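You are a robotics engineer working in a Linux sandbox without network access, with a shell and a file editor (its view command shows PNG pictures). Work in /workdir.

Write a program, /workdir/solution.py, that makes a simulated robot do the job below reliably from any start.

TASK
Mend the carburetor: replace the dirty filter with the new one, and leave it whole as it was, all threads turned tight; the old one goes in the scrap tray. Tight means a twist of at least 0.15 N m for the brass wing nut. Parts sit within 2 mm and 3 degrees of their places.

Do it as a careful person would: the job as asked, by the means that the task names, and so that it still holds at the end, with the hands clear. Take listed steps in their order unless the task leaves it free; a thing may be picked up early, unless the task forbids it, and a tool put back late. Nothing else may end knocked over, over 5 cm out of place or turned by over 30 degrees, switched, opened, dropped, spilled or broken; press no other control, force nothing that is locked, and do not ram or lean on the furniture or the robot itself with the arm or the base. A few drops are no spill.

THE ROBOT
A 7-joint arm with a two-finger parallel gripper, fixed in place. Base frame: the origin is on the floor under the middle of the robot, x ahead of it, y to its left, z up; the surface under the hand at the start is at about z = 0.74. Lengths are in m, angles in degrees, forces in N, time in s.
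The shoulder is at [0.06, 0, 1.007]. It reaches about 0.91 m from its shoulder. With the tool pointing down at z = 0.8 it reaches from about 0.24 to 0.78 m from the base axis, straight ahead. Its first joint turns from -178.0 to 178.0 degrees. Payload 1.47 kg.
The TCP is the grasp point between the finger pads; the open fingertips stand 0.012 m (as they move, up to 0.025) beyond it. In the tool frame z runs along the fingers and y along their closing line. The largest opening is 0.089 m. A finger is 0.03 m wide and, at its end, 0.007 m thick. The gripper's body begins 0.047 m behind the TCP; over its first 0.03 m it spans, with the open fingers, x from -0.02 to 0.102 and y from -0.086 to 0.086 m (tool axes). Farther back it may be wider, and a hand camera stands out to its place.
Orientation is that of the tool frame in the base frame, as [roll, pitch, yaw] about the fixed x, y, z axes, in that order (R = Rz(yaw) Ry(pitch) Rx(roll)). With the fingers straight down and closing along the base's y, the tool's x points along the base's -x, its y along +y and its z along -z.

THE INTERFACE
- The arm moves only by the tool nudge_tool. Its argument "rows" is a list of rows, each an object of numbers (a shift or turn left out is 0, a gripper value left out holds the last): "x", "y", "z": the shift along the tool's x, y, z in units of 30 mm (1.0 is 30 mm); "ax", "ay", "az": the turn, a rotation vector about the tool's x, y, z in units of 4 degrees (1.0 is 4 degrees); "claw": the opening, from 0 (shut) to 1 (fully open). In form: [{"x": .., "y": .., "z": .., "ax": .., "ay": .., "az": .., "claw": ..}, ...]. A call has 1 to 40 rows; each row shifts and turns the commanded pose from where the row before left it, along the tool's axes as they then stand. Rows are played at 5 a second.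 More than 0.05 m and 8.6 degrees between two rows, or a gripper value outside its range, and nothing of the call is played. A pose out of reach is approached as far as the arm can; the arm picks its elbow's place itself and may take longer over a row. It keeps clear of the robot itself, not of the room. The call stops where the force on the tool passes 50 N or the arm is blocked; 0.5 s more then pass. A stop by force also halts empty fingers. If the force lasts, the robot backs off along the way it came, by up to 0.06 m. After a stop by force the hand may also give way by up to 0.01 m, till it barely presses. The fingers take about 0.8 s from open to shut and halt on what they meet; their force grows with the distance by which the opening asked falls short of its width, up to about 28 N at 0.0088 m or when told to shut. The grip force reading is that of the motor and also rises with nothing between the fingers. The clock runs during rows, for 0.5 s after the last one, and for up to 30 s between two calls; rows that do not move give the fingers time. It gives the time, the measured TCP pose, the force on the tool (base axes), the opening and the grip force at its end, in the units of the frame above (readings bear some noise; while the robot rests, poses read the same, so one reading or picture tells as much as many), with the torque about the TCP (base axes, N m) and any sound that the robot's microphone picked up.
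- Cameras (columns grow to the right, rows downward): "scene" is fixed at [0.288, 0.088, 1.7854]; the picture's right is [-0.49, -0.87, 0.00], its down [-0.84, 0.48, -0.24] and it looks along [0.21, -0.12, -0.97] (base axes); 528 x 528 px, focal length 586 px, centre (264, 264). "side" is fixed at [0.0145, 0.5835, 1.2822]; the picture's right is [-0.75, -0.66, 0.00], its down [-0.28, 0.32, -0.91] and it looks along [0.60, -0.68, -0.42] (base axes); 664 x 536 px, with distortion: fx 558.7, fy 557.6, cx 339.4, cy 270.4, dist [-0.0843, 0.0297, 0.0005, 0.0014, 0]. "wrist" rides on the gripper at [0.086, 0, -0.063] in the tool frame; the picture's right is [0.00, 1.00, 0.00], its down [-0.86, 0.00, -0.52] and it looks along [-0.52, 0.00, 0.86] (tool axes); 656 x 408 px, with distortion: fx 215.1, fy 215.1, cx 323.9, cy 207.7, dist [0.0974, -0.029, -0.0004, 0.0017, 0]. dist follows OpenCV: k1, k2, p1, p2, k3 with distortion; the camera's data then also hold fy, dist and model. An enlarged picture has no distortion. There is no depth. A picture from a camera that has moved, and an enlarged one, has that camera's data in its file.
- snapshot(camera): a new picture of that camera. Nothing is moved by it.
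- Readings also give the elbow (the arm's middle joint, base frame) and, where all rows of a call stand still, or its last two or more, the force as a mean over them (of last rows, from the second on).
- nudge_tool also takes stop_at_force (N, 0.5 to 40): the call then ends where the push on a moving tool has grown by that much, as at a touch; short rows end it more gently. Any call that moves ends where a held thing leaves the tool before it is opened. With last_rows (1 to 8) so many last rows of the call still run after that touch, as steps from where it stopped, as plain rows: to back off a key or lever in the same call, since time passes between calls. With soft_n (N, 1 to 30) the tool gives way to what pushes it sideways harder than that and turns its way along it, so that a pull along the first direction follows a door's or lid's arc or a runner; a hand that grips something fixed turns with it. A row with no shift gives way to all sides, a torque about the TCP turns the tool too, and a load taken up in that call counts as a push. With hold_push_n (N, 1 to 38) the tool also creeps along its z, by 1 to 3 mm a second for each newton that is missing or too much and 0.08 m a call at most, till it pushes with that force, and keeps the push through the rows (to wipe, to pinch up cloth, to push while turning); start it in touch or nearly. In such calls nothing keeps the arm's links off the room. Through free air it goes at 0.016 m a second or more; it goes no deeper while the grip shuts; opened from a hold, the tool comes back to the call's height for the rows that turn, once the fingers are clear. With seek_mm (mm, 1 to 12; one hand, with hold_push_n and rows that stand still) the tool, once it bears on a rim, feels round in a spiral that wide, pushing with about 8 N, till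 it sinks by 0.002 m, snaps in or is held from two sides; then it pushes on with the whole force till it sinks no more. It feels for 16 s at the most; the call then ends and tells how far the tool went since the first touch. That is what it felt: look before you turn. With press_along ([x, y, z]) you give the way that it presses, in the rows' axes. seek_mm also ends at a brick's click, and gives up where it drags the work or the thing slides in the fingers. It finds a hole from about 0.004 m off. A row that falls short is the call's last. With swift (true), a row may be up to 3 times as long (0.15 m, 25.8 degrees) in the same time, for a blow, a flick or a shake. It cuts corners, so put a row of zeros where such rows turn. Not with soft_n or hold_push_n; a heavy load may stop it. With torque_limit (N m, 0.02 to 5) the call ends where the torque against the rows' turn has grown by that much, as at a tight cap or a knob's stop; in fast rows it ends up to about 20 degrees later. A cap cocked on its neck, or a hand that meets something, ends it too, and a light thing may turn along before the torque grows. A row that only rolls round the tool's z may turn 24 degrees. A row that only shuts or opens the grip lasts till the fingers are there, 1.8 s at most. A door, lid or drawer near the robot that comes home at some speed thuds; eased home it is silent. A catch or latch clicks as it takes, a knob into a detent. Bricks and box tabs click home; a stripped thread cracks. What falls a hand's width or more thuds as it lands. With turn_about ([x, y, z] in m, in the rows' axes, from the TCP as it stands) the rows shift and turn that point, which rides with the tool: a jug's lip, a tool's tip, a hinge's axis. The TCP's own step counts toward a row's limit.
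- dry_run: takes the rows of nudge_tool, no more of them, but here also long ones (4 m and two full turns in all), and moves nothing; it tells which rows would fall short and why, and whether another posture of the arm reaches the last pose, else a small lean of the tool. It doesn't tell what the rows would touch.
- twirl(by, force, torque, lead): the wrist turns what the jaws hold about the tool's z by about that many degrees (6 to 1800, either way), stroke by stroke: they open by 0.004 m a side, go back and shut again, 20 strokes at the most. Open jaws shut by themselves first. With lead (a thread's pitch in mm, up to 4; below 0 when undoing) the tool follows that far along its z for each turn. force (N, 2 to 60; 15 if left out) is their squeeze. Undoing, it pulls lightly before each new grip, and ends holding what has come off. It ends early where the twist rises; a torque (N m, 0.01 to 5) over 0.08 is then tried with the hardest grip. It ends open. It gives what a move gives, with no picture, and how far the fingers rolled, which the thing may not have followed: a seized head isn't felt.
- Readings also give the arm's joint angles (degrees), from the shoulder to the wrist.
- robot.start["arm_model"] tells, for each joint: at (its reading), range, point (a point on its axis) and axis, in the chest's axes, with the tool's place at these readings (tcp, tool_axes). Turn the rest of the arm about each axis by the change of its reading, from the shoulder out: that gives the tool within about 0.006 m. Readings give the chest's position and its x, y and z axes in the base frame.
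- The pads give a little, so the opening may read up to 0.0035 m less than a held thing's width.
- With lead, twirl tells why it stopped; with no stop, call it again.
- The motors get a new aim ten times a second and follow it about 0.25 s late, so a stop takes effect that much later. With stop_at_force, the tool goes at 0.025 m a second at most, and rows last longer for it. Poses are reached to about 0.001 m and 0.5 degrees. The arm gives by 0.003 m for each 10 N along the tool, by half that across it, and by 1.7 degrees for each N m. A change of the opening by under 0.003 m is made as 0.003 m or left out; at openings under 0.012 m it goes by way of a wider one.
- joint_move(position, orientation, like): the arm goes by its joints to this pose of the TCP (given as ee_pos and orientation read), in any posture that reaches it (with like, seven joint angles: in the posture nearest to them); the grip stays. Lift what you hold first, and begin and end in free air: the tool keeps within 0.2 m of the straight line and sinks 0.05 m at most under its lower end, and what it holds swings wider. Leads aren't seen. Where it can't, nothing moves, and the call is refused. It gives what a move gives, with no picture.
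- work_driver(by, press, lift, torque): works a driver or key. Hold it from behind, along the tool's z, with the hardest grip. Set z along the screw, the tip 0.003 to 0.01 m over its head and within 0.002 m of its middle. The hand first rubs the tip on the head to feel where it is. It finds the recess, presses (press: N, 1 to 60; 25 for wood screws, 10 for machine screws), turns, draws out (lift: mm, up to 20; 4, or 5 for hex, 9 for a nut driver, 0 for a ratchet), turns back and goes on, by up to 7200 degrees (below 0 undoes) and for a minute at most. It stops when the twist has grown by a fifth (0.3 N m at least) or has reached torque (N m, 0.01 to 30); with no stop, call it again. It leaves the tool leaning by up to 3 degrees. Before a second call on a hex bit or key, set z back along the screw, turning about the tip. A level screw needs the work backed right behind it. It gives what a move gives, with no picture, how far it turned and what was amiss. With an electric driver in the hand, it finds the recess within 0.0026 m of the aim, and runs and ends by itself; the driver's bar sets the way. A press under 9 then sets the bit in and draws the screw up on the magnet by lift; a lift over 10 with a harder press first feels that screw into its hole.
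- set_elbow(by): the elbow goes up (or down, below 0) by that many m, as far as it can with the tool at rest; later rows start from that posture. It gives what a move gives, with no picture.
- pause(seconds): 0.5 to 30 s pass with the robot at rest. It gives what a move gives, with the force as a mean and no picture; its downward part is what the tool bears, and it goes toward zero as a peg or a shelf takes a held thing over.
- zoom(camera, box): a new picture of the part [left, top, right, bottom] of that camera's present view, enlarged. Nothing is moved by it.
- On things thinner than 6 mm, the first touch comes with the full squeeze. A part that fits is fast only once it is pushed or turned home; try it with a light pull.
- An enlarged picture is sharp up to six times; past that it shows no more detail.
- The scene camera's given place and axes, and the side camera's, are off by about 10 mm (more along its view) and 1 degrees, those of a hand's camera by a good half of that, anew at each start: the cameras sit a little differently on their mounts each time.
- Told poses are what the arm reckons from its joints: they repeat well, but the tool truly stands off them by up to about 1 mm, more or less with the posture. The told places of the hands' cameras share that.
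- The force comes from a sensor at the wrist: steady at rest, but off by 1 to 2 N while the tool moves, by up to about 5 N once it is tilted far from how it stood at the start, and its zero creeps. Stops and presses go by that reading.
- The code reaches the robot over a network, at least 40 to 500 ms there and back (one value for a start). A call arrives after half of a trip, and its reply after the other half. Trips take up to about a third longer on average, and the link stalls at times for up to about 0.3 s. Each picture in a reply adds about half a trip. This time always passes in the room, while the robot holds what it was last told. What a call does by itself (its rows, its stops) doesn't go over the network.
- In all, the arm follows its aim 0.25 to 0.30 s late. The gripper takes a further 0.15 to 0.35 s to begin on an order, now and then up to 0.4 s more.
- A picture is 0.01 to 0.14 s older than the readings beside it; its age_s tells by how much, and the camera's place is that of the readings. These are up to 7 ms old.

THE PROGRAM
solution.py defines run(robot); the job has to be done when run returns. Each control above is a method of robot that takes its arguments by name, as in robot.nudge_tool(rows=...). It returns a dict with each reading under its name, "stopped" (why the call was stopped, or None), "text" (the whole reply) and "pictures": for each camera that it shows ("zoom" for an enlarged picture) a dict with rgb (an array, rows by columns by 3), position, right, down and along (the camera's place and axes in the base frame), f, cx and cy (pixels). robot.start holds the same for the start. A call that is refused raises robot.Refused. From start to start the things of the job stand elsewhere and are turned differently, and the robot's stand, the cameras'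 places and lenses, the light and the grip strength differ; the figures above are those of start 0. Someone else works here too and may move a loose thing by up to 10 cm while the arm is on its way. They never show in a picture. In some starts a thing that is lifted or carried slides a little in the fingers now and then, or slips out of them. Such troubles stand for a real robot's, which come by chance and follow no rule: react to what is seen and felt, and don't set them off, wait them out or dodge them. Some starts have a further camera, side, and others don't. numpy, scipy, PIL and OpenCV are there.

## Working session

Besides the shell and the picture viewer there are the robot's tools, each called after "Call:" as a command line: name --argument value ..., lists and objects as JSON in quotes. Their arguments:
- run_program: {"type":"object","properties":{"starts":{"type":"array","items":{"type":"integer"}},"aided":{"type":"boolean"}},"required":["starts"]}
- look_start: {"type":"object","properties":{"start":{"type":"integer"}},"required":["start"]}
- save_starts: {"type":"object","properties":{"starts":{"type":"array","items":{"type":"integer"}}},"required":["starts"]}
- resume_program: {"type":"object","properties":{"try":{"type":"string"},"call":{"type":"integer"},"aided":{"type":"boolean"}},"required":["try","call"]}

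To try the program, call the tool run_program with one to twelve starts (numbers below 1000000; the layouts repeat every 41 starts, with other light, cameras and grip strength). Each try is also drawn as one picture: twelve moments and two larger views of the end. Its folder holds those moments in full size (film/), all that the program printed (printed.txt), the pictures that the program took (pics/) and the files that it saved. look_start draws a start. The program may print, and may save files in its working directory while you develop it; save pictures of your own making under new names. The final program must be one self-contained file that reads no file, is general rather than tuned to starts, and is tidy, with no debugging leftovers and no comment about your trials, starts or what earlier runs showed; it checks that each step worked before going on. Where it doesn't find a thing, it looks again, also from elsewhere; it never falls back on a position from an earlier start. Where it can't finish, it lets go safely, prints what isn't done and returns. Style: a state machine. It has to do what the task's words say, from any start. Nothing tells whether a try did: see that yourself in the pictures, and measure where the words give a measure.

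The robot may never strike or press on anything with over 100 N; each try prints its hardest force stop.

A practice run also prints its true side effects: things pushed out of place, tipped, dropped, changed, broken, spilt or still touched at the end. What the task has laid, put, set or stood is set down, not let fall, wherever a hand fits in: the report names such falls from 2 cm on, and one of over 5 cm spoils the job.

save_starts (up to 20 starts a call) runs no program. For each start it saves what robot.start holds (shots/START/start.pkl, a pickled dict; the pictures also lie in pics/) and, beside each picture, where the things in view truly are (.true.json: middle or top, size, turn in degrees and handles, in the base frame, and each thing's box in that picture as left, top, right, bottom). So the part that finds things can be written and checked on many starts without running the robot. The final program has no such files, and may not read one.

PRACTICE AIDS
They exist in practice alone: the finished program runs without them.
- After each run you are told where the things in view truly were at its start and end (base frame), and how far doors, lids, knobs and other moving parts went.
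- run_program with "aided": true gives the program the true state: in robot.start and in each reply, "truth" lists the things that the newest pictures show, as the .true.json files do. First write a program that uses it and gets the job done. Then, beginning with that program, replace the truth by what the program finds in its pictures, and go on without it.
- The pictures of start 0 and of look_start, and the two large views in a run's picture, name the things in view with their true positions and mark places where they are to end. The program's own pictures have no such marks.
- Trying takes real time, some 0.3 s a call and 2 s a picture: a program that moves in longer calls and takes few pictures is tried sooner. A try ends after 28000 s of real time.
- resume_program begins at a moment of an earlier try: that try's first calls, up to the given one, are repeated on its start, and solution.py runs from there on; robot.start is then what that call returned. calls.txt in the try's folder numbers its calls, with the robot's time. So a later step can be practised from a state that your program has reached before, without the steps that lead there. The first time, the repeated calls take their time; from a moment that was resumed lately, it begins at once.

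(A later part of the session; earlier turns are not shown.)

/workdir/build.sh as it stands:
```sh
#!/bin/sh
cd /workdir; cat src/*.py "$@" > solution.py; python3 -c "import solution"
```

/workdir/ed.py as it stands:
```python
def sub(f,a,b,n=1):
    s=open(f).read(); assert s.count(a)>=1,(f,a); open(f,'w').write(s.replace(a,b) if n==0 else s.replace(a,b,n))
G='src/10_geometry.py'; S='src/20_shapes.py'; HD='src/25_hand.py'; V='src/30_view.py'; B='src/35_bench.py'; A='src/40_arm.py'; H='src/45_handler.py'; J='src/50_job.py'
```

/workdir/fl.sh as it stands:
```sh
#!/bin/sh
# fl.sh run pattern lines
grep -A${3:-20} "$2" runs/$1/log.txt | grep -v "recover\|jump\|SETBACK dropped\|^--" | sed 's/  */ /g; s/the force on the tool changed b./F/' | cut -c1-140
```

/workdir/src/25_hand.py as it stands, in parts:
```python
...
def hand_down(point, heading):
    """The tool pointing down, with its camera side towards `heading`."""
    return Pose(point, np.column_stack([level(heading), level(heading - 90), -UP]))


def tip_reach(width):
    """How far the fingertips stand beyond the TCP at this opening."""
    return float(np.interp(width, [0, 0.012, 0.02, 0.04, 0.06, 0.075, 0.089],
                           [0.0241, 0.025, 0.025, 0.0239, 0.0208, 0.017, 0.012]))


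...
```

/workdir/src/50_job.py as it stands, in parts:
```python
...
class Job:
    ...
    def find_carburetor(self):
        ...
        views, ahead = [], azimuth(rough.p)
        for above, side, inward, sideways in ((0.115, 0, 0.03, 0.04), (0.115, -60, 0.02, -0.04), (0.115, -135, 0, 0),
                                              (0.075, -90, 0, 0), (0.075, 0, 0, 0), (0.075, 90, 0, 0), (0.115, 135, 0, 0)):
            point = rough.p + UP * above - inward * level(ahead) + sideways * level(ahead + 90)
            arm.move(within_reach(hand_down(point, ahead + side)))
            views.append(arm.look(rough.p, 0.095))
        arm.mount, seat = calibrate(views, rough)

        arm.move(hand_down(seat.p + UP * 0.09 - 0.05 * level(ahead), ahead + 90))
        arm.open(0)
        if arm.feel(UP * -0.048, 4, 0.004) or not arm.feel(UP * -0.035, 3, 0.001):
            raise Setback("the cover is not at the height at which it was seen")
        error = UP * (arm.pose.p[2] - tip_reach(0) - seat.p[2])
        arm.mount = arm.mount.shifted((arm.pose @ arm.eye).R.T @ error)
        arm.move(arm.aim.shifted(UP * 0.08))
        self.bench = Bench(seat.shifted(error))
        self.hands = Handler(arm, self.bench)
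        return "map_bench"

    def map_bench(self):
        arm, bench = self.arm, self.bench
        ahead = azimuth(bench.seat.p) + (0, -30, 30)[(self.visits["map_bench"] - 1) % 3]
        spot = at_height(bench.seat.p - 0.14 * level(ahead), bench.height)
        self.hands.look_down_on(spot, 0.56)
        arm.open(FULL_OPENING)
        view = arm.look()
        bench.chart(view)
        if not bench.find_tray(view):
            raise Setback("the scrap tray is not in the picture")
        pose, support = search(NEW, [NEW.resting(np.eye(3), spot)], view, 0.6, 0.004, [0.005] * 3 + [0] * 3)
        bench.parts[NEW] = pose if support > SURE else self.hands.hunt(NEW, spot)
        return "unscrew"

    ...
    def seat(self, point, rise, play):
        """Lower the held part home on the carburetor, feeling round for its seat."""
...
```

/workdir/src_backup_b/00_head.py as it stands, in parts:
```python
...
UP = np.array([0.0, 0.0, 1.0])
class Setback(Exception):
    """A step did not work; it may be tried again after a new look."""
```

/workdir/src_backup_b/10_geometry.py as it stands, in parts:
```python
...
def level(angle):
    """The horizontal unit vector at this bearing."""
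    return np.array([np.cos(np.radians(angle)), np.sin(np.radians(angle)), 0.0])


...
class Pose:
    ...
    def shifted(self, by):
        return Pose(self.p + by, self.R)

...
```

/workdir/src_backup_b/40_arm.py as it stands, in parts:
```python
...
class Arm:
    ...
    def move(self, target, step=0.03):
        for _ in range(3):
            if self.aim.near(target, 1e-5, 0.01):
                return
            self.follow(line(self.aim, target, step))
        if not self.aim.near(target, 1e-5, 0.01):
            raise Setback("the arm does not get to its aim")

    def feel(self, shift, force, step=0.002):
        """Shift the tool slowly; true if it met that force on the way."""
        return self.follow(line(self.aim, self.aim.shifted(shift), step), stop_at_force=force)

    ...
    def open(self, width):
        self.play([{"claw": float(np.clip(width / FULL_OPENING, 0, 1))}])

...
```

Call:
run_program --starts '[89,90,91,92,93,94,95,96,97,98,99,100]' --aided true

```text
start 89: the program ran to its end; ended at 983 s after 543 calls; force stops 0; side effects: none; picture: runs/038_start89/film.png
truly, at the start (base frame, m): new filter middle [0.611, 0.394, 0.762], turned 71.0 degrees; air cleaner cover middle [0.59, 0.12, 0.886], turned -90.0 degrees; brass wing nut middle [0.59, 0.12, 0.905], turned -90.0 degrees; dirty filter middle [0.59, 0.12, 0.858], turned -90.0 degrees; scrap tray top [0.59, -0.14, 0.744], turned -90.0 degrees
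truly, at the end (base frame, m): new filter middle [0.59, 0.12, 0.858], turned 40.0 degrees; air cleaner cover middle [0.591, 0.12, 0.886], turned -87.0 degrees; brass wing nut middle [0.59, 0.12, 0.905], turned -67.0 degrees; dirty filter middle [0.59, -0.136, 0.766], turned -150.0 degrees; scrap tray top [0.59, -0.14, 0.744], turned -90.0 degrees; scrap tray middle [0.59, -0.14, 0.755], turned -90.0 degrees
Done: the new filter is in and the wing nut is tight (0.29 N m).

start 90: the program ran to its end; ended at 1032 s after 570 calls; force stops 0; side effects: none; picture: runs/038_start90/film.png
truly, at the start (base frame, m): new filter middle [0.467, 0.234, 0.762], turned -108.0 degrees; air cleaner cover middle [0.64, 0.12, 0.886], turned -90.0 degrees; brass wing nut middle [0.64, 0.12, 0.905], turned -90.0 degrees; dirty filter middle [0.64, 0.12, 0.858], turned -90.0 degrees; scrap tray top [0.64, -0.14, 0.744], turned -90.0 degrees
truly, at the end (base frame, m): new filter middle [0.64, 0.121, 0.858], turned -124.0 degrees; air cleaner cover middle [0.641, 0.12, 0.886], turned -89.0 degrees; brass wing nut middle [0.64, 0.12, 0.905], turned -76.0 degrees; dirty filter middle [0.641, -0.137, 0.766], turned -149.0 degrees; scrap tray top [0.64, -0.14, 0.744], turned -90.0 degrees; scrap tray middle [0.64, -0.14, 0.755], turned -90.0 degrees
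While putting the cover back: the fingers missed the cover
Done: the new filter is in and the wing nut is tight (0.28 N m).

start 91: the program ran to its end; ended at 869 s after 553 calls; force stops 0; side effects: none; picture: runs/038_start91/film.png
truly, at the start (base frame, m): new filter middle [0.515, 0.302, 0.762], turned -12.0 degrees; air cleaner cover middle [0.59, 0.02, 0.886], turned -90.0 degrees; brass wing nut middle [0.59, 0.02, 0.905], turned -90.0 degrees; dirty filter middle [0.59, 0.02, 0.858], turned -90.0 degrees; scrap tray top [0.59, -0.24, 0.744], turned -90.0 degrees
truly, at the end (base frame, m): new filter middle [0.591, 0.02, 0.858], turned -41.0 degrees; air cleaner cover middle [0.591, 0.02, 0.886], turned -90.0 degrees; brass wing nut middle [0.59, 0.02, 0.905], turned -82.0 degrees; dirty filter middle [0.591, -0.237, 0.766], turned -136.0 degrees; scrap tray top [0.59, -0.24, 0.744], turned -90.0 degrees; scrap tray middle [0.59, -0.24, 0.755], turned -90.0 degrees
Done: the new filter is in and the wing nut is tight (0.29 N m).

start 92: the program ran to its end; ended at 887 s after 568 calls; force stops 0; side effects: none; picture: runs/038_start92/film.png
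truly, at the start (base frame, m): new filter middle [0.544, 0.244, 0.762], turned -44.0 degrees; air cleaner cover middle [0.59, -0.03, 0.886], turned -90.0 degrees; brass wing nut middle [0.59, -0.03, 0.905], turned -90.0 degrees; dirty filter middle [0.59, -0.03, 0.858], turned -90.0 degrees; scrap tray top [0.59, -0.29, 0.744], turned -90.0 degrees
truly, at the end (base frame, m): new filter middle [0.591, -0.029, 0.858], turned -74.0 degrees; air cleaner cover middle [0.59, -0.03, 0.886], turned -90.0 degrees; brass wing nut middle [0.59, -0.03, 0.905], turned -82.0 degrees; dirty filter middle [0.591, -0.287, 0.766], turned -135.0 degrees; scrap tray top [0.59, -0.29, 0.744], turned -90.0 degrees; scrap tray middle [0.59, -0.29, 0.755], turned -90.0 degrees
Done: the new filter is in and the wing nut is tight (0.27 N m).

start 93: the program ran to its end; ended at 616 s after 342 calls; force stops 0; side effects: none; picture: runs/038_start93/film.png
truly, at the start (base frame, m): new filter middle [0.698, 0.258, 0.762], turned 66.0 degrees; air cleaner cover middle [0.69, 0.02, 0.886], turned -90.0 degrees; brass wing nut middle [0.69, 0.02, 0.905], turned -90.0 degrees; dirty filter middle [0.69, 0.02, 0.858], turned -90.0 degrees; scrap tray top [0.69, -0.24, 0.744], turned -90.0 degrees
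truly, at the end (base frame, m): new filter middle [0.698, 0.258, 0.762], turned 66.0 degrees; air cleaner cover middle [0.69, 0.02, 0.886], turned -90.0 degrees; brass wing nut middle [0.69, 0.02, 0.905], turned -90.0 degrees; dirty filter middle [0.69, 0.02, 0.858], turned -90.0 degrees; scrap tray top [0.69, -0.24, 0.744], turned -90.0 degrees
While finding the carburetor: the cover is not at the height at which it was seen
While finding the carburetor: the cover is not at the height at which it was seen
While finding the carburetor: the cover is not at the height at which it was seen
While finding the carburetor: the cover is not at the height at which it was seen
While finding the carburetor: the cover is not at the height at which it was seen
While finding the carburetor: the cover is not at the height at which it was seen
While finding the carburetor: the cover is not at the height at which it was seen
While finding the carburetor: the cover is not at the height at which it was seen
While finding the carburetor: the cover is not at the height at which it was seen
While finding the carburetor: the cover is not at the height at which it was seen
Stopped: the cover is not at the height at which it was seen. Not done: finding the carburetor; finding the tray and the new filter; undoing the wing nut; putting the wing nut aside; taking the cover off; putting the dirty filter in the scrap tray; fitting the new filter; putting the cover back; starting the wing nut on its stud; tightening the wing nut; the final check

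start 94: the program ran to its end; ended at 905 s after 593 calls; force stops 0; side effects: none; picture: runs/038_start94/film.png
truly, at the start (base frame, m): new filter middle [0.533, 0.279, 0.762], turned -42.0 degrees; air cleaner cover middle [0.69, 0.02, 0.886], turned -90.0 degrees; brass wing nut middle [0.69, 0.02, 0.905], turned -90.0 degrees; dirty filter middle [0.69, 0.02, 0.858], turned -90.0 degrees; scrap tray top [0.69, -0.24, 0.744], turned -90.0 degrees
truly, at the end (base frame, m): new filter middle [0.691, 0.02, 0.858], turned -70.0 degrees; air cleaner cover middle [0.691, 0.02, 0.886], turned -90.0 degrees; brass wing nut middle [0.69, 0.02, 0.905], turned -81.0 degrees; dirty filter middle [0.69, -0.238, 0.766], turned -134.0 degrees; scrap tray top [0.69, -0.24, 0.744], turned -90.0 degrees
While fitting the new filter: the fingers missed the new filter
Done: the new filter is in and the wing nut is tight (0.29 N m).

start 95: the program ran to its end; ended at 888 s after 559 calls; force stops 0; side effects: none; picture: runs/038_start95/film.png
truly, at the start (base frame, m): new filter middle [0.524, 0.317, 0.762], turned -135.0 degrees; air cleaner cover middle [0.59, 0.12, 0.886], turned -90.0 degrees; brass wing nut middle [0.59, 0.12, 0.905], turned -90.0 degrees; dirty filter middle [0.59, 0.12, 0.858], turned -90.0 degrees; scrap tray top [0.59, -0.14, 0.744], turned -90.0 degrees; scrap tray middle [0.59, -0.14, 0.755], turned -90.0 degrees
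truly, at the end (base frame, m): new filter middle [0.591, 0.12, 0.858], turned -165.0 degrees; air cleaner cover middle [0.591, 0.12, 0.886], turned -89.0 degrees; brass wing nut middle [0.59, 0.12, 0.905], turned -72.0 degrees; dirty filter middle [0.591, -0.136, 0.766], turned -150.0 degrees; scrap tray top [0.59, -0.14, 0.744], turned -90.0 degrees; scrap tray middle [0.59, -0.14, 0.755], turned -90.0 degrees
Done: the new filter is in and the wing nut is tight (0.32 N m).

start 96: the program ran to its end; ended at 906 s after 593 calls; force stops 0; side effects: none; picture: runs/038_start96/film.png
truly, at the start (base frame, m): new filter middle [0.674, 0.23, 0.762], turned -89.0 degrees; air cleaner cover middle [0.69, 0.02, 0.886], turned -90.0 degrees; brass wing nut middle [0.69, 0.02, 0.905], turned -90.0 degrees; dirty filter middle [0.69, 0.02, 0.858], turned -90.0 degrees; scrap tray top [0.69, -0.24, 0.744], turned -90.0 degrees
truly, at the end (base frame, m): new filter middle [0.69, 0.021, 0.858], turned -105.0 degrees; air cleaner cover middle [0.69, 0.02, 0.886], turned -90.0 degrees; brass wing nut middle [0.69, 0.02, 0.905], turned 100.0 degrees; dirty filter middle [0.689, -0.236, 0.766], turned -135.0 degrees; scrap tray top [0.69, -0.24, 0.744], turned -90.0 degrees
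Done: the new filter is in and the wing nut is tight (0.26 N m).

start 97: the program ran to its end; ended at 879 s after 590 calls; force stops 0; side effects: none; picture: runs/038_start97/film.png
truly, at the start (base frame, m): new filter middle [0.635, 0.288, 0.762], turned -31.0 degrees; air cleaner cover middle [0.64, 0.07, 0.886], turned -90.0 degrees; brass wing nut middle [0.64, 0.07, 0.905], turned -90.0 degrees; dirty filter middle [0.64, 0.07, 0.858], turned -90.0 degrees; scrap tray top [0.64, -0.19, 0.744], turned -90.0 degrees
truly, at the end (base frame, m): new filter middle [0.64, 0.071, 0.858], turned -47.0 degrees; air cleaner cover middle [0.64, 0.07, 0.886], turned -75.0 degrees; brass wing nut middle [0.64, 0.07, 0.905], turned -75.0 degrees; dirty filter middle [0.64, -0.187, 0.766], turned -136.0 degrees; scrap tray top [0.64, -0.19, 0.744], turned -90.0 degrees; scrap tray middle [0.64, -0.19, 0.755], turned -90.0 degrees
Done: the new filter is in and the wing nut is tight (0.28 N m).

start 98: the program ran to its end; ended at 986 s after 615 calls; force stops 0; side effects: none; picture: runs/038_start98/film.png
truly, at the start (base frame, m): new filter middle [0.573, 0.356, 0.762], turned -163.0 degrees; air cleaner cover middle [0.69, 0.17, 0.886], turned -90.0 degrees; brass wing nut middle [0.69, 0.17, 0.905], turned -90.0 degrees; dirty filter middle [0.69, 0.17, 0.858], turned -90.0 degrees; scrap tray top [0.69, -0.09, 0.744], turned -90.0 degrees
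truly, at the end (base frame, m): new filter middle [0.69, 0.171, 0.858], turned -175.0 degrees; air cleaner cover middle [0.69, 0.17, 0.886], turned -87.0 degrees; brass wing nut middle [0.69, 0.17, 0.905], turned -57.0 degrees; dirty filter middle [0.69, -0.087, 0.766], turned -150.0 degrees; scrap tray top [0.69, -0.09, 0.744], turned -90.0 degrees; scrap tray middle [0.69, -0.09, 0.755], turned -90.0 degrees
While starting the wing nut on its stud: stopped in row 6: the held thing left the tool
Done: the new filter is in and the wing nut is tight (0.27 N m).

start 99: the program ran to its end; ended at 1002 s after 553 calls; force stops 0; side effects: none; picture: runs/038_start99/film.png
truly, at the start (base frame, m): new filter middle [0.651, 0.207, 0.762], turned 9.0 degrees; air cleaner cover middle [0.64, 0.02, 0.886], turned -90.0 degrees; brass wing nut middle [0.64, 0.02, 0.905], turned -90.0 degrees; dirty filter middle [0.64, 0.02, 0.858], turned -90.0 degrees; scrap tray top [0.64, -0.24, 0.744], turned -90.0 degrees; scrap tray middle [0.64, -0.24, 0.755], turned -90.0 degrees
truly, at the end (base frame, m): new filter middle [0.641, 0.021, 0.858], turned -7.0 degrees; air cleaner cover middle [0.641, 0.02, 0.886], turned -90.0 degrees; brass wing nut middle [0.64, 0.02, 0.905], turned -80.0 degrees; dirty filter middle [0.637, -0.236, 0.766], turned -136.0 degrees; scrap tray top [0.64, -0.24, 0.744], turned -90.0 degrees; scrap tray middle [0.64, -0.24, 0.755], turned -90.0 degrees
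Done: the new filter is in and the wing nut is tight (0.30 N m).

start 100: the program ran to its end; ended at 1103 s after 606 calls; force stops 0; side effects: none; picture: runs/038_start100/film.png
truly, at the start (base frame, m): new filter middle [0.524, 0.297, 0.762], turned -27.0 degrees; air cleaner cover middle [0.59, 0.12, 0.886], turned -90.0 degrees; brass wing nut middle [0.59, 0.12, 0.905], turned -90.0 degrees; dirty filter middle [0.59, 0.12, 0.858], turned -90.0 degrees; scrap tray top [0.59, -0.14, 0.744], turned -90.0 degrees
truly, at the end (base frame, m): new filter middle [0.591, 0.121, 0.858], turned -56.0 degrees; air cleaner cover middle [0.59, 0.121, 0.886], turned -119.0 degrees; brass wing nut middle [0.59, 0.12, 0.905], turned -69.0 degrees; dirty filter middle [0.59, -0.136, 0.766], turned -149.0 degrees; scrap tray top [0.59, -0.14, 0.744], turned -90.0 degrees; scrap tray middle [0.59, -0.14, 0.755], turned -90.0 degrees
While taking the cover off: stopped in row 6: the held thing left the tool
While taking the cover off: stopped in row 7: the held thing left the tool
Done: the new filter is in and the wing nut is tight (0.27 N m).
```

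```bash
cd /workdir && head -30 runs/038_start93/log.txt | cut -c1-170; awk '$1>=28 && $1<=40' runs/038_start93/joints.txt | cut -c1-110; sed -n 30,40p runs/038_start93/calls.txt | cut -c1-200; grep -h "^.*seat \[" runs/03[18]*/log.txt | awk '{$1="";$2="";print}' | cut -c1-70
```

```text
  2    1 FIND_CARBURETOR
  3    5  jump [  0.  -14.7   0.  102.    0.1  93.    0. ] off 0.4
  7    8   search air cleaner 3 0.5 sup 0.40 [684.9  16.3 898.7] tilt 0.0 yaw 0 | err [-5.1 -3.7 15.7] ttilt 0 (2.2s)
 35   60 !! SETBACK the cover is not at the height at which it was seen
 36   62  jump [ -0.6 -15.    0.6 102.4   0.   92.5   0.1] off 0.5
 36   62 FIND_CARBURETOR
 37   63  jump [ -0.6 -14.9   0.6 102.3   0.   92.6  -0.1] off 0.2
 41   69   search air cleaner 3 0.5 sup 0.35 [679.1  15.9 908.1] tilt 0.0 yaw 0 | err [-10.9  -4.1  25.1] ttilt 0 (3.2s)
 69  122 !! SETBACK the cover is not at the height at which it was seen
 70  125  jump [ -2.1 -15.3   1.8 102.5   0.4  92.4  -0.2] off 1.1
 70  125 FIND_CARBURETOR
 71  126  jump [ -2.1 -15.1   1.8 102.4   0.4  92.5  -0.3] off 0.7
 75  132   search air cleaner 3 0.5 sup 0.33 [688.1  13.1 898.9] tilt 0.0 yaw 0 | err [-1.9 -6.9 15.9] ttilt 0 (3.1s)
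103  186 !! SETBACK the cover is not at the height at which it was seen
104  188  jump [ -0.6 -14.8   0.4 102.1   0.1  92.8   0.1] off 1.1
104  188 FIND_CARBURETOR
105  189  jump [ -0.6 -14.8   0.5 102.    0.1  92.8   0. ] off 1.0
109  194   search air cleaner 3 0.5 sup 0.39 [686.2  16.6 897.5] tilt 0.0 yaw 0 | err [-3.8 -3.4 14.5] ttilt 0 (1.4s)
137  245 !! SETBACK the cover is not at the height at which it was seen
138  248  jump [ -0.1 -15.    0.  102.5  -0.1  92.4  -0.1] off 0.4
138  248 FIND_CARBURETOR
139  249  jump [ -0.1 -15.1   0.  102.5  -0.1  92.4  -0.1] off 0.4
143  255   search air cleaner 3 0.5 sup 0.32 [679.8  15.9 907.8] tilt 0.0 yaw 0 | err [-10.2  -4.1  24.8] ttilt 0 (1.6s)
171  308 !! SETBACK the cover is not at the height at which it was seen
172  311  jump [ -2.7 -15.2   2.3 102.6   0.5  92.4  -0.5] off 0.6
172  311 FIND_CARBURETOR
173  312  jump [ -2.7 -15.1   2.3 102.5   0.5  92.4  -0.6] off 0.4
177  318   search air cleaner 3 0.5 sup 0.33 [687.8  12.6 899. ] tilt 0.0 yaw 0 | err [-2.2 -7.4 16. ] ttilt 0 (3.1s)
205  370 !! SETBACK the cover is not at the height at which it was seen
206  372  jump [ -1.1 -15.    1.  102.3   0.3  92.7  -0.1] off 1.2
29 [ 686.1   17.  1016.6] head 136 [ -13.6   34.2   24.4   64.   -13.4   84.3 -128.2] [ 264.   -27.1 1222.1]
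30 [ 686.1   16.9 1016.5] head 136 [ -13.5   34.3   24.3   64.   -13.4   84.3 -128. ] [ 264.   -27.1 1222.1]
32 [639.9  20.  990.8] head 92 [-12.8  21.9  18.5  85.6  -7.1  73.7 -85. ] [ 215.1  -17.9 1260.2]
33 [640.   19.7 991.7] head 92 [-12.8  21.9  18.5  85.5  -7.2  73.8 -85.1] [ 215.1  -17.9 1260.2]
34 [640.2  20.  943.4] head 92 [-12.9  23.3  18.1  91.4  -7.8  66.5 -84.6] [ 221.   -20.  1256.1]
35 [640.2  20.1 907.3] head 92 [-12.8  25.1  17.7  94.9  -8.5  61.4 -84.1] [ 228.9  -22.  1250.9]
36 [ 449.9    0.2 1149.5] head -0 [ -0.6 -15.    0.6 102.4   0.   92.5   0.1] [  35.     1.  1303.9]
37 [ 450.     0.2 1149.9] head 0 [ -0.6 -14.9   0.6 102.3   0.   92.6  -0.1] [  35.     1.  1303.9]
38 [ 450.     0.1 1149.9] head 0 [ -0.6 -14.9   0.6 102.3   0.   92.6  -0.1] [  35.     1.  1303.9]
39 [ 392.3 -273.7 1181.7] head -35 [-16.9 -32.9 -16.9 122.3 -11.3  58.4   4.5] [ -56.1   19.2 1279.9]
40 [ 392.3 -273.8 1182.1] head -35 [-16.9 -32.9 -16.9 122.3 -11.3  58.3   4.5] [ -57.1   18.9 1280.2]
30 41.6 s pause
31 41.8 s zoom
32 46.8 s nudge_tool
33 48.7 s nudge_tool
34 52.0 s nudge_tool
35 59.9 s nudge_tool
36 62.4 s joint_move
37 63.3 s joint_move
38 65.2 s nudge_tool
39 68.0 s nudge_tool
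40 69.1 s pause
  seat [ 573.8 -330.2 884.1] mount [ 2. -0.6 3.1] twist 0.27
  seat [690.4 71.1 883.5] mount [1.8 6.1 5.9] twist 0.28
  seat [590.5 69.3 882.8] mount [0.2 4. 7.6] twist 0.27999999999999997
  seat [589.9 70.5 883.4] mount [ 3.4 -0.1 -4.3] twist 0.26
  seat [639.5 119.8 883.4] mount [2.8 2.3 1.4] twist 0.26
  seat [ 571.9 -333.4 883.2] mount [ 1. -1.5 6.6] twist 0.26
  seat [640.7 70.4 882.9] mount [ -1.8 -4. -11.3] twist 0.36
  seat [590. 120.9 883. ] mount [-0.6 1.1 -2.9] twist 0.26
  seat [639.5 119.9 883.5] mount [ 0.3 -5.4 -0. ] twist 0.3
  seat [590.3 20.8 883.3] mount [ 2.8 1.7 -1.1] twist 0.27
  seat [590.3 -30.5 883.3] mount [-3.7 7.9 -1.8] twist 0.32
  seat [589.4 169.9 882.8] mount [ 1.8 -1.3 5.6] twist 0.29
  seat [590.5 121. 883.4] mount [-2.7 -0.6 0.6] twist 0.27
  seat [589.8 120.5 883.1] mount [ 2.7 2.6 -0.9] twist 0.2900000000000
  seat [640. 120.8 883.7] mount [ 0.1 -0.1 4. ] twist 0.28
  seat [589.2 21.1 883.4] mount [-2.1 -0.7 14. ] twist 0.2900000000000
  seat [589.6 -29.2 883.4] mount [-4.9 6.2 -7.3] twist 0.27
  seat [689.1 19.9 882.9] mount [-2.4 -2.4 6.7] twist 0.29000000000000
  seat [590.8 120.6 883.7] mount [-4.8 -0.3 -4.2] twist 0.32
  seat [689.5 20.2 883.3] mount [ 1.2 2.4 -3.4] twist 0.26
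  seat [641. 69.7 883.2] mount [ 4.2 -3.1 -0.5] twist 0.27999999999999
  seat [689.9 171.2 883.4] mount [-2.7 0.1 -4.2] twist 0.2699999999999
  seat [640.9 19.5 883.2] mount [-3.4 -2.3 8.6] twist 0.3
```

```bash
cd /workdir && python3 - <<'E'
from ed import *
sub(J,'''        arm.move(hand_down(seat.p + UP * 0.09 - 0.05 * level(ahead), ahead + 90))
        arm.open(0)
        if arm.feel(UP * -0.048, 4, 0.004) or not arm.feel(UP * -0.035, 3, 0.001):
            raise Setback("the cover is not at the height at which it was seen")
        error = UP * (arm.pose.p[2] - tip_reach(0) - seat.p[2])
''','''        error = UP * (self.feel_height(seat.p - 0.05 * level(ahead), ahead + 90) - seat.p[2])
''')
sub(J,'''    def map_bench(self):''','''    def feel_height(self, point, heading):
        """Touch the cover near `point` with shut fingers until two touches agree."""
        arm, last = self.arm, np.inf
        arm.move(hand_down(point + UP * 0.09, heading))
        arm.open(0)
        arm.feel(UP * -0.04, 4, 0.004)
        for _ in range(4):
            arm.move(arm.aim.shifted(UP * 0.004))
            if not arm.feel(UP * (point[2] - 0.02 - arm.aim.p[2]), 3, 0.001):
                break
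            if abs(arm.pose.p[2] - last) < 0.001:
                return (arm.pose.p[2] + last) / 2 - tip_reach(0)
            last = arm.pose.p[2]
        raise Setback("the cover is not felt where it was seen")

    def map_bench(self):''')
E
./build.sh debug.py; ./fl.sh 038_start100 "held thing left" 12 | head -40
```

```text
212 399 stop 6: the held thing left the tool; th [591. 120.8 929.6] F [-0.1, 0.1, -0.1] T -0.02
212 399 !! SETBACK stopped in row 6: the held thing left the tool
217 406 PARK_COVER
217 406 hunt cover 
222 412 search cover 2 0.4 sup 0.21 [644.9 80.2 760.1] tilt 168.3 yaw -0 | err [ 55.5 -39.5 -128.8] ttilt 0 (0.3s)
222 412 search cover 75 0.06 sup 0.60 [590.1 120.7 884.1] tilt 0.3 yaw -0 | err [0.1 0.7 1.1] ttilt 0 (1.5s)
225 418 search cover 3 0.02 sup 0.70 [590.8 120.7 885. ] tilt 0.1 yaw 0 | err [0.8 0.7 2. ] ttilt 0 (0.4s)
225 418 search cover 3 0.02 sup 0.47 [590.6 120.7 880. ] tilt 176.0 yaw 0 | err [ 0.4 0.8 -9. ] ttilt 0 (0.2s)
225 418 pick cover
229 425 search cover 3 0.02 sup 0.62 [590.2 121.2 883.3] tilt 0.0 yaw 0 | err [0.2 1.2 0.3] ttilt 0 (0.2s)
229 425 search cover 3 0.02 sup 0.39 [590.7 121.1 881.1] tilt 179.9 yaw 0 | err [ 0.7 1.1 -7.9] ttilt 0 (0.2s)
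229 425 hover_over tool [590.2 121.2 909.4] head -15 lean 0 open 62 cost -0.7 rough False
238 440 search cover 12 0.012 sup 0.57 [590.2 121.6 883.3] tilt 0.1 yaw 0 | err [0.2 0.6 0.3] ttilt 0 (0.3s)
239 443 stop 7: the held thing left the tool; th [590.2 120.6 933.2] F [-0.5, 0.3, 0.3] T -0.01
239 443 !! SETBACK stopped in row 7: the held thing left the tool
244 451 PARK_COVER
244 451 hunt cover 
249 456 search cover 2 0.4 sup 0.20 [650. 78.6 748.8] tilt 173.4 yaw -0 | err [ 60.3 -42.2 -140.1] ttilt 0 (0.3s)
249 456 search cover 75 0.06 sup 0.61 [590.5 121.3 884.1] tilt 0.1 yaw -0 | err [0.6 0.3 1.1] ttilt 0 (1.6s)
252 463 search cover 3 0.02 sup 0.71 [590.8 121.3 884.8] tilt 0.2 yaw -0 | err [0.8 0.3 1.8] ttilt 0 (0.2s)
252 463 search cover 3 0.02 sup 0.47 [590.8 121.4 880.1] tilt 175.6 yaw 0 | err [ 0.6 0.4 -8.9] ttilt 0 (0.2s)
252 463 pick cover
256 469 search cover 3 0.02 sup 0.61 [590.3 121.5 883.9] tilt 0.3 yaw -0 | err [0.3 0.5 0.9] ttilt 0 (0.2s)
256 469 search cover 3 0.02 sup 0.33 [590.6 121.8 877.9] tilt 179.4 yaw -0 | err [ 0.6 0.8 -11.1] ttilt 0 (0.2s)
256 469 hover_over tool [590.3 121.5 910. ] head 45 lean 0 open 62 cost -0.7 rough False
268 489 search cover 12 0.012 sup 0.63 [590.8 121. 883.3] tilt 0.2 yaw -0 | err [0.8 1. 0.3] ttilt 0 (0.3s)
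```

Call:
run_program --starts '[93,101,102,103,104,105,106,107,108,109,110,111]' --aided true

```text
start 93: the program ran to its end; ended at 974 s after 610 calls; force stops 0; side effects: none; picture: runs/039_start93/film.png
truly, at the start (base frame, m): new filter middle [0.698, 0.258, 0.762], turned 66.0 degrees; air cleaner cover middle [0.69, 0.02, 0.886], turned -90.0 degrees; brass wing nut middle [0.69, 0.02, 0.905], turned -90.0 degrees; dirty filter middle [0.69, 0.02, 0.858], turned -90.0 degrees; scrap tray top [0.69, -0.24, 0.744], turned -90.0 degrees
truly, at the end (base frame, m): new filter middle [0.69, 0.02, 0.858], turned 53.0 degrees; air cleaner cover middle [0.691, 0.02, 0.886], turned -74.0 degrees; brass wing nut middle [0.69, 0.02, 0.905], turned -80.0 degrees; dirty filter middle [0.69, -0.237, 0.766], turned -135.0 degrees; scrap tray top [0.69, -0.24, 0.744], turned -90.0 degrees
While putting the cover back: stopped in row 8: the held thing left the tool
Done: the new filter is in and the wing nut is tight (0.29 N m).

start 101: the program ran to its end; ended at 901 s after 560 calls; force stops 0; side effects: none; picture: runs/039_start101/film.png
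truly, at the start (base frame, m): new filter middle [0.686, 0.207, 0.762], turned -91.0 degrees; air cleaner cover middle [0.64, -0.03, 0.886], turned -90.0 degrees; brass wing nut middle [0.64, -0.03, 0.905], turned -90.0 degrees; dirty filter middle [0.64, -0.03, 0.858], turned -90.0 degrees; scrap tray top [0.64, -0.29, 0.744], turned -90.0 degrees
truly, at the end (base frame, m): new filter middle [0.641, -0.03, 0.858], turned -121.0 degrees; air cleaner cover middle [0.641, -0.03, 0.886], turned -76.0 degrees; brass wing nut middle [0.64, -0.03, 0.905], turned -88.0 degrees; dirty filter middle [0.64, -0.286, 0.766], turned -129.0 degrees; scrap tray top [0.64, -0.29, 0.744], turned -90.0 degrees; scrap tray middle [0.64, -0.29, 0.755], turned -90.0 degrees
Done: the new filter is in and the wing nut is tight (0.31 N m).

start 102: the program ran to its end; ended at 952 s after 556 calls; force stops 0; side effects: none; picture: runs/039_start102/film.png
truly, at the start (base frame, m): new filter middle [0.626, 0.287, 0.762], turned -133.0 degrees; air cleaner cover middle [0.69, 0.07, 0.886], turned -90.0 degrees; brass wing nut middle [0.69, 0.07, 0.905], turned -90.0 degrees; dirty filter middle [0.69, 0.07, 0.858], turned -90.0 degrees; scrap tray top [0.69, -0.19, 0.744], turned -90.0 degrees
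truly, at the end (base frame, m): new filter middle [0.691, 0.071, 0.858], turned -146.0 degrees; air cleaner cover middle [0.69, 0.071, 0.886], turned -90.0 degrees; brass wing nut middle [0.69, 0.07, 0.905], turned -76.0 degrees; dirty filter middle [0.691, -0.186, 0.766], turned -136.0 degrees; scrap tray top [0.69, -0.19, 0.744], turned -90.0 degrees; scrap tray middle [0.69, -0.19, 0.755], turned -90.0 degrees
Done: the new filter is in and the wing nut is tight (0.27 N m).

start 103: the program ran to its end; ended at 989 s after 618 calls; force stops 0; side effects: none; picture: runs/039_start103/film.png
truly, at the start (base frame, m): new filter middle [0.464, 0.199, 0.762], turned -140.0 degrees; air cleaner cover middle [0.64, -0.03, 0.886], turned -90.0 degrees; brass wing nut middle [0.64, -0.03, 0.905], turned -90.0 degrees; dirty filter middle [0.64, -0.03, 0.858], turned -90.0 degrees; scrap tray top [0.64, -0.29, 0.744], turned -90.0 degrees
truly, at the end (base frame, m): new filter middle [0.641, -0.03, 0.858], turned 174.0 degrees; air cleaner cover middle [0.64, -0.03, 0.886], turned -75.0 degrees; brass wing nut middle [0.64, -0.03, 0.905], turned -87.0 degrees; dirty filter middle [0.641, -0.286, 0.766], turned -136.0 degrees; scrap tray top [0.64, -0.29, 0.744], turned -90.0 degrees; scrap tray middle [0.64, -0.29, 0.755], turned -90.0 degrees
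While taking the cover off: stopped in row 7: the held thing left the tool
Done: the new filter is in and the wing nut is tight (0.30 N m).

start 104: the program ran to its end; ended at 994 s after 529 calls; force stops 0; side effects: none; picture: runs/039_start104/film.png
truly, at the start (base frame, m): new filter middle [0.542, 0.227, 0.762], turned -134.0 degrees; air cleaner cover middle [0.59, 0.07, 0.886], turned -90.0 degrees; brass wing nut middle [0.59, 0.07, 0.905], turned -90.0 degrees; dirty filter middle [0.59, 0.07, 0.858], turned -90.0 degrees; scrap tray top [0.59, -0.19, 0.744], turned -90.0 degrees
truly, at the end (base frame, m): new filter middle [0.591, 0.071, 0.858], turned -148.0 degrees; air cleaner cover middle [0.59, 0.071, 0.886], turned -88.0 degrees; brass wing nut middle [0.59, 0.07, 0.905], turned -75.0 degrees; dirty filter middle [0.591, -0.184, 0.766], turned -149.0 degrees; scrap tray top [0.59, -0.19, 0.744], turned -90.0 degrees; scrap tray middle [0.59, -0.19, 0.755], turned -90.0 degrees
Done: the new filter is in and the wing nut is tight (0.27 N m).

start 105: the program ran to its end; ended at 1010 s after 591 calls; force stops 0; side effects: none; picture: runs/039_start105/film.png
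truly, at the start (base frame, m): new filter middle [0.641, 0.288, 0.762], turned 46.0 degrees; air cleaner cover middle [0.69, 0.07, 0.886], turned -90.0 degrees; brass wing nut middle [0.69, 0.07, 0.905], turned -90.0 degrees; dirty filter middle [0.69, 0.07, 0.858], turned -90.0 degrees; scrap tray top [0.69, -0.19, 0.744], turned -90.0 degrees
truly, at the end (base frame, m): new filter middle [0.69, 0.07, 0.858], turned 30.0 degrees; air cleaner cover middle [0.69, 0.07, 0.886], turned -89.0 degrees; brass wing nut middle [0.69, 0.07, 0.905], turned -77.0 degrees; dirty filter middle [0.69, -0.187, 0.766], turned -144.0 degrees; scrap tray top [0.69, -0.19, 0.744], turned -90.0 degrees; scrap tray middle [0.69, -0.19, 0.755], turned -90.0 degrees
Done: the new filter is in and the wing nut is tight (0.26 N m).

start 106: the program ran to its end; ended at 944 s after 535 calls; force stops 0; side effects: none; picture: runs/039_start106/film.png
truly, at the start (base frame, m): new filter middle [0.484, 0.163, 0.762], turned 166.0 degrees; air cleaner cover middle [0.64, 0.07, 0.886], turned -90.0 degrees; brass wing nut middle [0.64, 0.07, 0.905], turned -90.0 degrees; dirty filter middle [0.64, 0.07, 0.858], turned -90.0 degrees; scrap tray top [0.64, -0.19, 0.744], turned -90.0 degrees
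truly, at the end (base frame, m): new filter middle [0.641, 0.071, 0.858], turned 152.0 degrees; air cleaner cover middle [0.641, 0.07, 0.886], turned -90.0 degrees; brass wing nut middle [0.64, 0.07, 0.905], turned -69.0 degrees; dirty filter middle [0.641, -0.19, 0.766], turned -136.0 degrees; scrap tray top [0.64, -0.19, 0.744], turned -90.0 degrees; scrap tray middle [0.64, -0.19, 0.755], turned -90.0 degrees
Done: the new filter is in and the wing nut is tight (0.26 N m).

start 107: the program ran to its end; ended at 929 s after 574 calls; force stops 0; side effects: none; picture: runs/039_start107/film.png
truly, at the start (base frame, m): new filter middle [0.62, 0.205, 0.762], turned -46.0 degrees; air cleaner cover middle [0.59, 0.02, 0.886], turned -90.0 degrees; brass wing nut middle [0.59, 0.02, 0.905], turned -90.0 degrees; dirty filter middle [0.59, 0.02, 0.858], turned -90.0 degrees; scrap tray top [0.59, -0.24, 0.744], turned -90.0 degrees
truly, at the end (base frame, m): new filter middle [0.59, 0.021, 0.858], turned -62.0 degrees; air cleaner cover middle [0.591, 0.02, 0.886], turned -90.0 degrees; brass wing nut middle [0.59, 0.02, 0.905], turned -71.0 degrees; dirty filter middle [0.59, -0.237, 0.766], turned -135.0 degrees; scrap tray top [0.59, -0.24, 0.744], turned -90.0 degrees; scrap tray middle [0.59, -0.24, 0.755], turned -90.0 degrees
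Done: the new filter is in and the wing nut is tight (0.26 N m).

start 108: the program ran to its end; ended at 1041 s after 593 calls; force stops 0; side effects: none; picture: runs/039_start108/film.png
truly, at the start (base frame, m): new filter middle [0.593, 0.332, 0.762], turned -118.0 degrees; air cleaner cover middle [0.59, 0.12, 0.886], turned -90.0 degrees; brass wing nut middle [0.59, 0.12, 0.905], turned -90.0 degrees; dirty filter middle [0.59, 0.12, 0.858], turned -90.0 degrees; scrap tray top [0.59, -0.14, 0.744], turned -90.0 degrees
truly, at the end (base frame, m): new filter middle [0.59, 0.12, 0.858], turned -133.0 degrees; air cleaner cover middle [0.59, 0.12, 0.886], turned -88.0 degrees; brass wing nut middle [0.59, 0.12, 0.905], turned -64.0 degrees; dirty filter middle [0.591, -0.14, 0.766], turned -150.0 degrees; scrap tray top [0.59, -0.14, 0.744], turned -90.0 degrees; scrap tray middle [0.59, -0.14, 0.755], turned -90.0 degrees
Done: the new filter is in and the wing nut is tight (0.28 N m).

start 109: the program ran to its end; ended at 893 s after 566 calls; force stops 0; side effects: none; picture: runs/039_start109/film.png
truly, at the start (base frame, m): new filter middle [0.657, 0.303, 0.762], turned -176.0 degrees; air cleaner cover middle [0.69, 0.02, 0.886], turned -90.0 degrees; brass wing nut middle [0.69, 0.02, 0.905], turned -90.0 degrees; dirty filter middle [0.69, 0.02, 0.858], turned -90.0 degrees; scrap tray top [0.69, -0.24, 0.744], turned -90.0 degrees
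truly, at the end (base frame, m): new filter middle [0.691, 0.02, 0.858], turned 154.0 degrees; air cleaner cover middle [0.69, 0.02, 0.886], turned -90.0 degrees; brass wing nut middle [0.69, 0.02, 0.905], turned -79.0 degrees; dirty filter middle [0.691, -0.237, 0.766], turned -134.0 degrees; scrap tray top [0.69, -0.24, 0.744], turned -90.0 degrees
Done: the new filter is in and the wing nut is tight (0.27 N m).

start 110: the program ran to its end; ended at 922 s after 610 calls; force stops 0; side effects: none; picture: runs/039_start110/film.png
truly, at the start (base frame, m): new filter middle [0.645, 0.222, 0.762], turned 19.0 degrees; air cleaner cover middle [0.64, -0.03, 0.886], turned -90.0 degrees; brass wing nut middle [0.64, -0.03, 0.905], turned -90.0 degrees; dirty filter middle [0.64, -0.03, 0.858], turned -90.0 degrees; scrap tray top [0.64, -0.29, 0.744], turned -90.0 degrees
truly, at the end (base frame, m): new filter middle [0.64, -0.03, 0.858], turned -11.0 degrees; air cleaner cover middle [0.64, -0.03, 0.886], turned -92.0 degrees; brass wing nut middle [0.64, -0.03, 0.905], turned -86.0 degrees; dirty filter middle [0.64, -0.286, 0.766], turned -135.0 degrees; scrap tray top [0.64, -0.29, 0.744], turned -90.0 degrees; scrap tray middle [0.64, -0.29, 0.755], turned -90.0 degrees
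While fitting the new filter: the fingers met something on the way to the new filter
While putting the cover back: stopped in row 4: the held thing left the tool
Done: the new filter is in and the wing nut is tight (0.26 N m).

start 111: the program ran to its end; ended at 949 s after 573 calls; force stops 0; side effects: none; picture: runs/039_start111/film.png
truly, at the start (base frame, m): new filter middle [0.486, 0.341, 0.762], turned -59.0 degrees; air cleaner cover middle [0.59, 0.17, 0.886], turned -90.0 degrees; brass wing nut middle [0.59, 0.17, 0.905], turned -90.0 degrees; dirty filter middle [0.59, 0.17, 0.858], turned -90.0 degrees; scrap tray top [0.59, -0.09, 0.744], turned -90.0 degrees
truly, at the end (base frame, m): new filter middle [0.59, 0.171, 0.858], turned -74.0 degrees; air cleaner cover middle [0.591, 0.17, 0.886], turned -88.0 degrees; brass wing nut middle [0.59, 0.17, 0.905], turned -64.0 degrees; dirty filter middle [0.59, -0.087, 0.766], turned -149.0 degrees; scrap tray top [0.59, -0.09, 0.744], turned -90.0 degrees; scrap tray middle [0.59, -0.09, 0.755], turned -90.0 degrees
Done: the new filter is in and the wing nut is tight (0.27 N m).
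```

Call:
save_starts --starts '[410,411,412,413,414,415,416,417,418,419,420,421,422,423,424,425,426,427,428,429]'

```text
shots/410: start.pkl, pics/000_scene.true.json, pics/000_wrist.true.json, pics/000_side.true.json
shots/411: start.pkl, pics/000_scene.true.json, pics/000_wrist.true.json, pics/000_side.true.json
shots/412: start.pkl, pics/000_scene.true.json, pics/000_wrist.true.json, pics/000_side.true.json
shots/413: start.pkl, pics/000_scene.true.json, pics/000_wrist.true.json, pics/000_side.true.json
shots/414: start.pkl, pics/000_scene.true.json, pics/000_wrist.true.json, pics/000_side.true.json
shots/415: start.pkl, pics/000_scene.true.json, pics/000_wrist.true.json, pics/000_side.true.json
shots/416: start.pkl, pics/000_scene.true.json, pics/000_wrist.true.json, pics/000_side.true.json
shots/417: start.pkl, pics/000_scene.true.json, pics/000_wrist.true.json, pics/000_side.true.json
shots/418: start.pkl, pics/000_scene.true.json, pics/000_wrist.true.json, pics/000_side.true.json
shots/419: start.pkl, pics/000_scene.true.json, pics/000_wrist.true.json, pics/000_side.true.json
shots/420: start.pkl, pics/000_scene.true.json, pics/000_wrist.true.json, pics/000_side.true.json
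shots/421: start.pkl, pics/000_scene.true.json, pics/000_wrist.true.json, pics/000_side.true.json
shots/422: start.pkl, pics/000_scene.true.json, pics/000_wrist.true.json, pics/000_side.true.json
shots/423: start.pkl, pics/000_scene.true.json, pics/000_wrist.true.json, pics/000_side.true.json
shots/424: start.pkl, pics/000_scene.true.json, pics/000_wrist.true.json, pics/000_side.true.json
shots/425: start.pkl, pics/000_scene.true.json, pics/000_wrist.true.json, pics/000_side.true.json
shots/426: start.pkl, pics/000_scene.true.json, pics/000_wrist.true.json, pics/000_side.true.json
shots/427: start.pkl, pics/000_scene.true.json, pics/000_wrist.true.json, pics/000_side.true.json
shots/428: start.pkl, pics/000_scene.true.json, pics/000_wrist.true.json, pics/000_side.true.json
shots/429: start.pkl, pics/000_scene.true.json, pics/000_wrist.true.json, pics/000_side.true.json
```

Call:
save_starts --starts '[451,452,453,454,455,456,457,458,459,460,461,462,463,464,465,466,467,468,469,470]'

```text
shots/451: start.pkl, pics/000_scene.true.json, pics/000_wrist.true.json, pics/000_side.true.json
shots/452: start.pkl, pics/000_scene.true.json, pics/000_wrist.true.json, pics/000_side.true.json
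shots/453: start.pkl, pics/000_scene.true.json, pics/000_wrist.true.json, pics/000_side.true.json
shots/454: start.pkl, pics/000_scene.true.json, pics/000_wrist.true.json, pics/000_side.true.json
shots/455: start.pkl, pics/000_scene.true.json, pics/000_wrist.true.json, pics/000_side.true.json
shots/456: start.pkl, pics/000_scene.true.json, pics/000_wrist.true.json, pics/000_side.true.json
shots/457: start.pkl, pics/000_scene.true.json, pics/000_wrist.true.json, pics/000_side.true.json
shots/458: start.pkl, pics/000_scene.true.json, pics/000_wrist.true.json, pics/000_side.true.json
shots/459: start.pkl, pics/000_scene.true.json, pics/000_wrist.true.json, pics/000_side.true.json
shots/460: start.pkl, pics/000_scene.true.json, pics/000_wrist.true.json, pics/000_side.true.json
shots/461: start.pkl, pics/000_scene.true.json, pics/000_wrist.true.json, pics/000_side.true.json
shots/462: start.pkl, pics/000_scene.true.json, pics/000_wrist.true.json, pics/000_side.true.json
shots/463: start.pkl, pics/000_scene.true.json, pics/000_wrist.true.json, pics/000_side.true.json
shots/464: start.pkl, pics/000_scene.true.json, pics/000_wrist.true.json, pics/000_side.true.json
shots/465: start.pkl, pics/000_scene.true.json, pics/000_wrist.true.json, pics/000_side.true.json
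shots/466: start.pkl, pics/000_scene.true.json, pics/000_wrist.true.json, pics/000_side.true.json
shots/467: start.pkl, pics/000_scene.true.json, pics/000_wrist.true.json, pics/000_side.true.json
shots/468: start.pkl, pics/000_scene.true.json, pics/000_wrist.true.json, pics/000_side.true.json
shots/469: start.pkl, pics/000_scene.true.json, pics/000_wrist.true.json, pics/000_side.true.json
shots/470: start.pkl, pics/000_scene.true.json, pics/000_wrist.true.json, pics/000_side.true.json
```

Call:
save_starts --starts '[492,493,494,495,496,497,498,499,500,501,502,503,504,505,506,507,508,509,510,511]'

```text
shots/492: start.pkl, pics/000_scene.true.json, pics/000_wrist.true.json, pics/000_side.true.json
shots/493: start.pkl, pics/000_scene.true.json, pics/000_wrist.true.json, pics/000_side.true.json
shots/494: start.pkl, pics/000_scene.true.json, pics/000_wrist.true.json, pics/000_side.true.json
shots/495: start.pkl, pics/000_scene.true.json, pics/000_wrist.true.json, pics/000_side.true.json
shots/496: start.pkl, pics/000_scene.true.json, pics/000_wrist.true.json, pics/000_side.true.json
shots/497: start.pkl, pics/000_scene.true.json, pics/000_wrist.true.json, pics/000_side.true.json
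shots/498: start.pkl, pics/000_scene.true.json, pics/000_wrist.true.json, pics/000_side.true.json
shots/499: start.pkl, pics/000_scene.true.json, pics/000_wrist.true.json, pics/000_side.true.json
shots/500: start.pkl, pics/000_scene.true.json, pics/000_wrist.true.json, pics/000_side.true.json
shots/501: start.pkl, pics/000_scene.true.json, pics/000_wrist.true.json, pics/000_side.true.json
shots/502: start.pkl, pics/000_scene.true.json, pics/000_wrist.true.json, pics/000_side.true.json
shots/503: start.pkl, pics/000_scene.true.json, pics/000_wrist.true.json, pics/000_side.true.json
shots/504: start.pkl, pics/000_scene.true.json, pics/000_wrist.true.json, pics/000_side.true.json
shots/505: start.pkl, pics/000_scene.true.json, pics/000_wrist.true.json, pics/000_side.true.json
shots/506: start.pkl, pics/000_scene.true.json, pics/000_wrist.true.json, pics/000_side.true.json
shots/507: start.pkl, pics/000_scene.true.json, pics/000_wrist.true.json, pics/000_side.true.json
shots/508: start.pkl, pics/000_scene.true.json, pics/000_wrist.true.json, pics/000_side.true.json
shots/509: start.pkl, pics/000_scene.true.json, pics/000_wrist.true.json, pics/000_side.true.json
shots/510: start.pkl, pics/000_scene.true.json, pics/000_wrist.true.json, pics/000_side.true.json
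shots/511: start.pkl, pics/000_scene.true.json, pics/000_wrist.true.json, pics/000_side.true.json
```

Call:
save_starts --starts '[533,534,535,536,537,538,539,540,541,542,543,544,545,546,547,548,549,550,551,552]'

```text
shots/533: start.pkl, pics/000_scene.true.json, pics/000_wrist.true.json, pics/000_side.true.json
shots/534: start.pkl, pics/000_scene.true.json, pics/000_wrist.true.json, pics/000_side.true.json
shots/535: start.pkl, pics/000_scene.true.json, pics/000_wrist.true.json, pics/000_side.true.json
shots/536: start.pkl, pics/000_scene.true.json, pics/000_wrist.true.json, pics/000_side.true.json
shots/537: start.pkl, pics/000_scene.true.json, pics/000_wrist.true.json, pics/000_side.true.json
shots/538: start.pkl, pics/000_scene.true.json, pics/000_wrist.true.json, pics/000_side.true.json
shots/539: start.pkl, pics/000_scene.true.json, pics/000_wrist.true.json, pics/000_side.true.json
shots/540: start.pkl, pics/000_scene.true.json, pics/000_wrist.true.json, pics/000_side.true.json
shots/541: start.pkl, pics/000_scene.true.json, pics/000_wrist.true.json, pics/000_side.true.json
shots/542: start.pkl, pics/000_scene.true.json, pics/000_wrist.true.json, pics/000_side.true.json
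shots/543: start.pkl, pics/000_scene.true.json, pics/000_wrist.true.json, pics/000_side.true.json
shots/544: start.pkl, pics/000_scene.true.json, pics/000_wrist.true.json, pics/000_side.true.json
shots/545: start.pkl, pics/000_scene.true.json, pics/000_wrist.true.json, pics/000_side.true.json
shots/546: start.pkl, pics/000_scene.true.json, pics/000_wrist.true.json, pics/000_side.true.json
shots/547: start.pkl, pics/000_scene.true.json, pics/000_wrist.true.json, pics/000_side.true.json
shots/548: start.pkl, pics/000_scene.true.json, pics/000_wrist.true.json, pics/000_side.true.json
shots/549: start.pkl, pics/000_scene.true.json, pics/000_wrist.true.json, pics/000_side.true.json
shots/550: start.pkl, pics/000_scene.true.json, pics/000_wrist.true.json, pics/000_side.true.json
shots/551: start.pkl, pics/000_scene.true.json, pics/000_wrist.true.json, pics/000_side.true.json
shots/552: start.pkl, pics/000_scene.true.json, pics/000_wrist.true.json, pics/000_side.true.json
```

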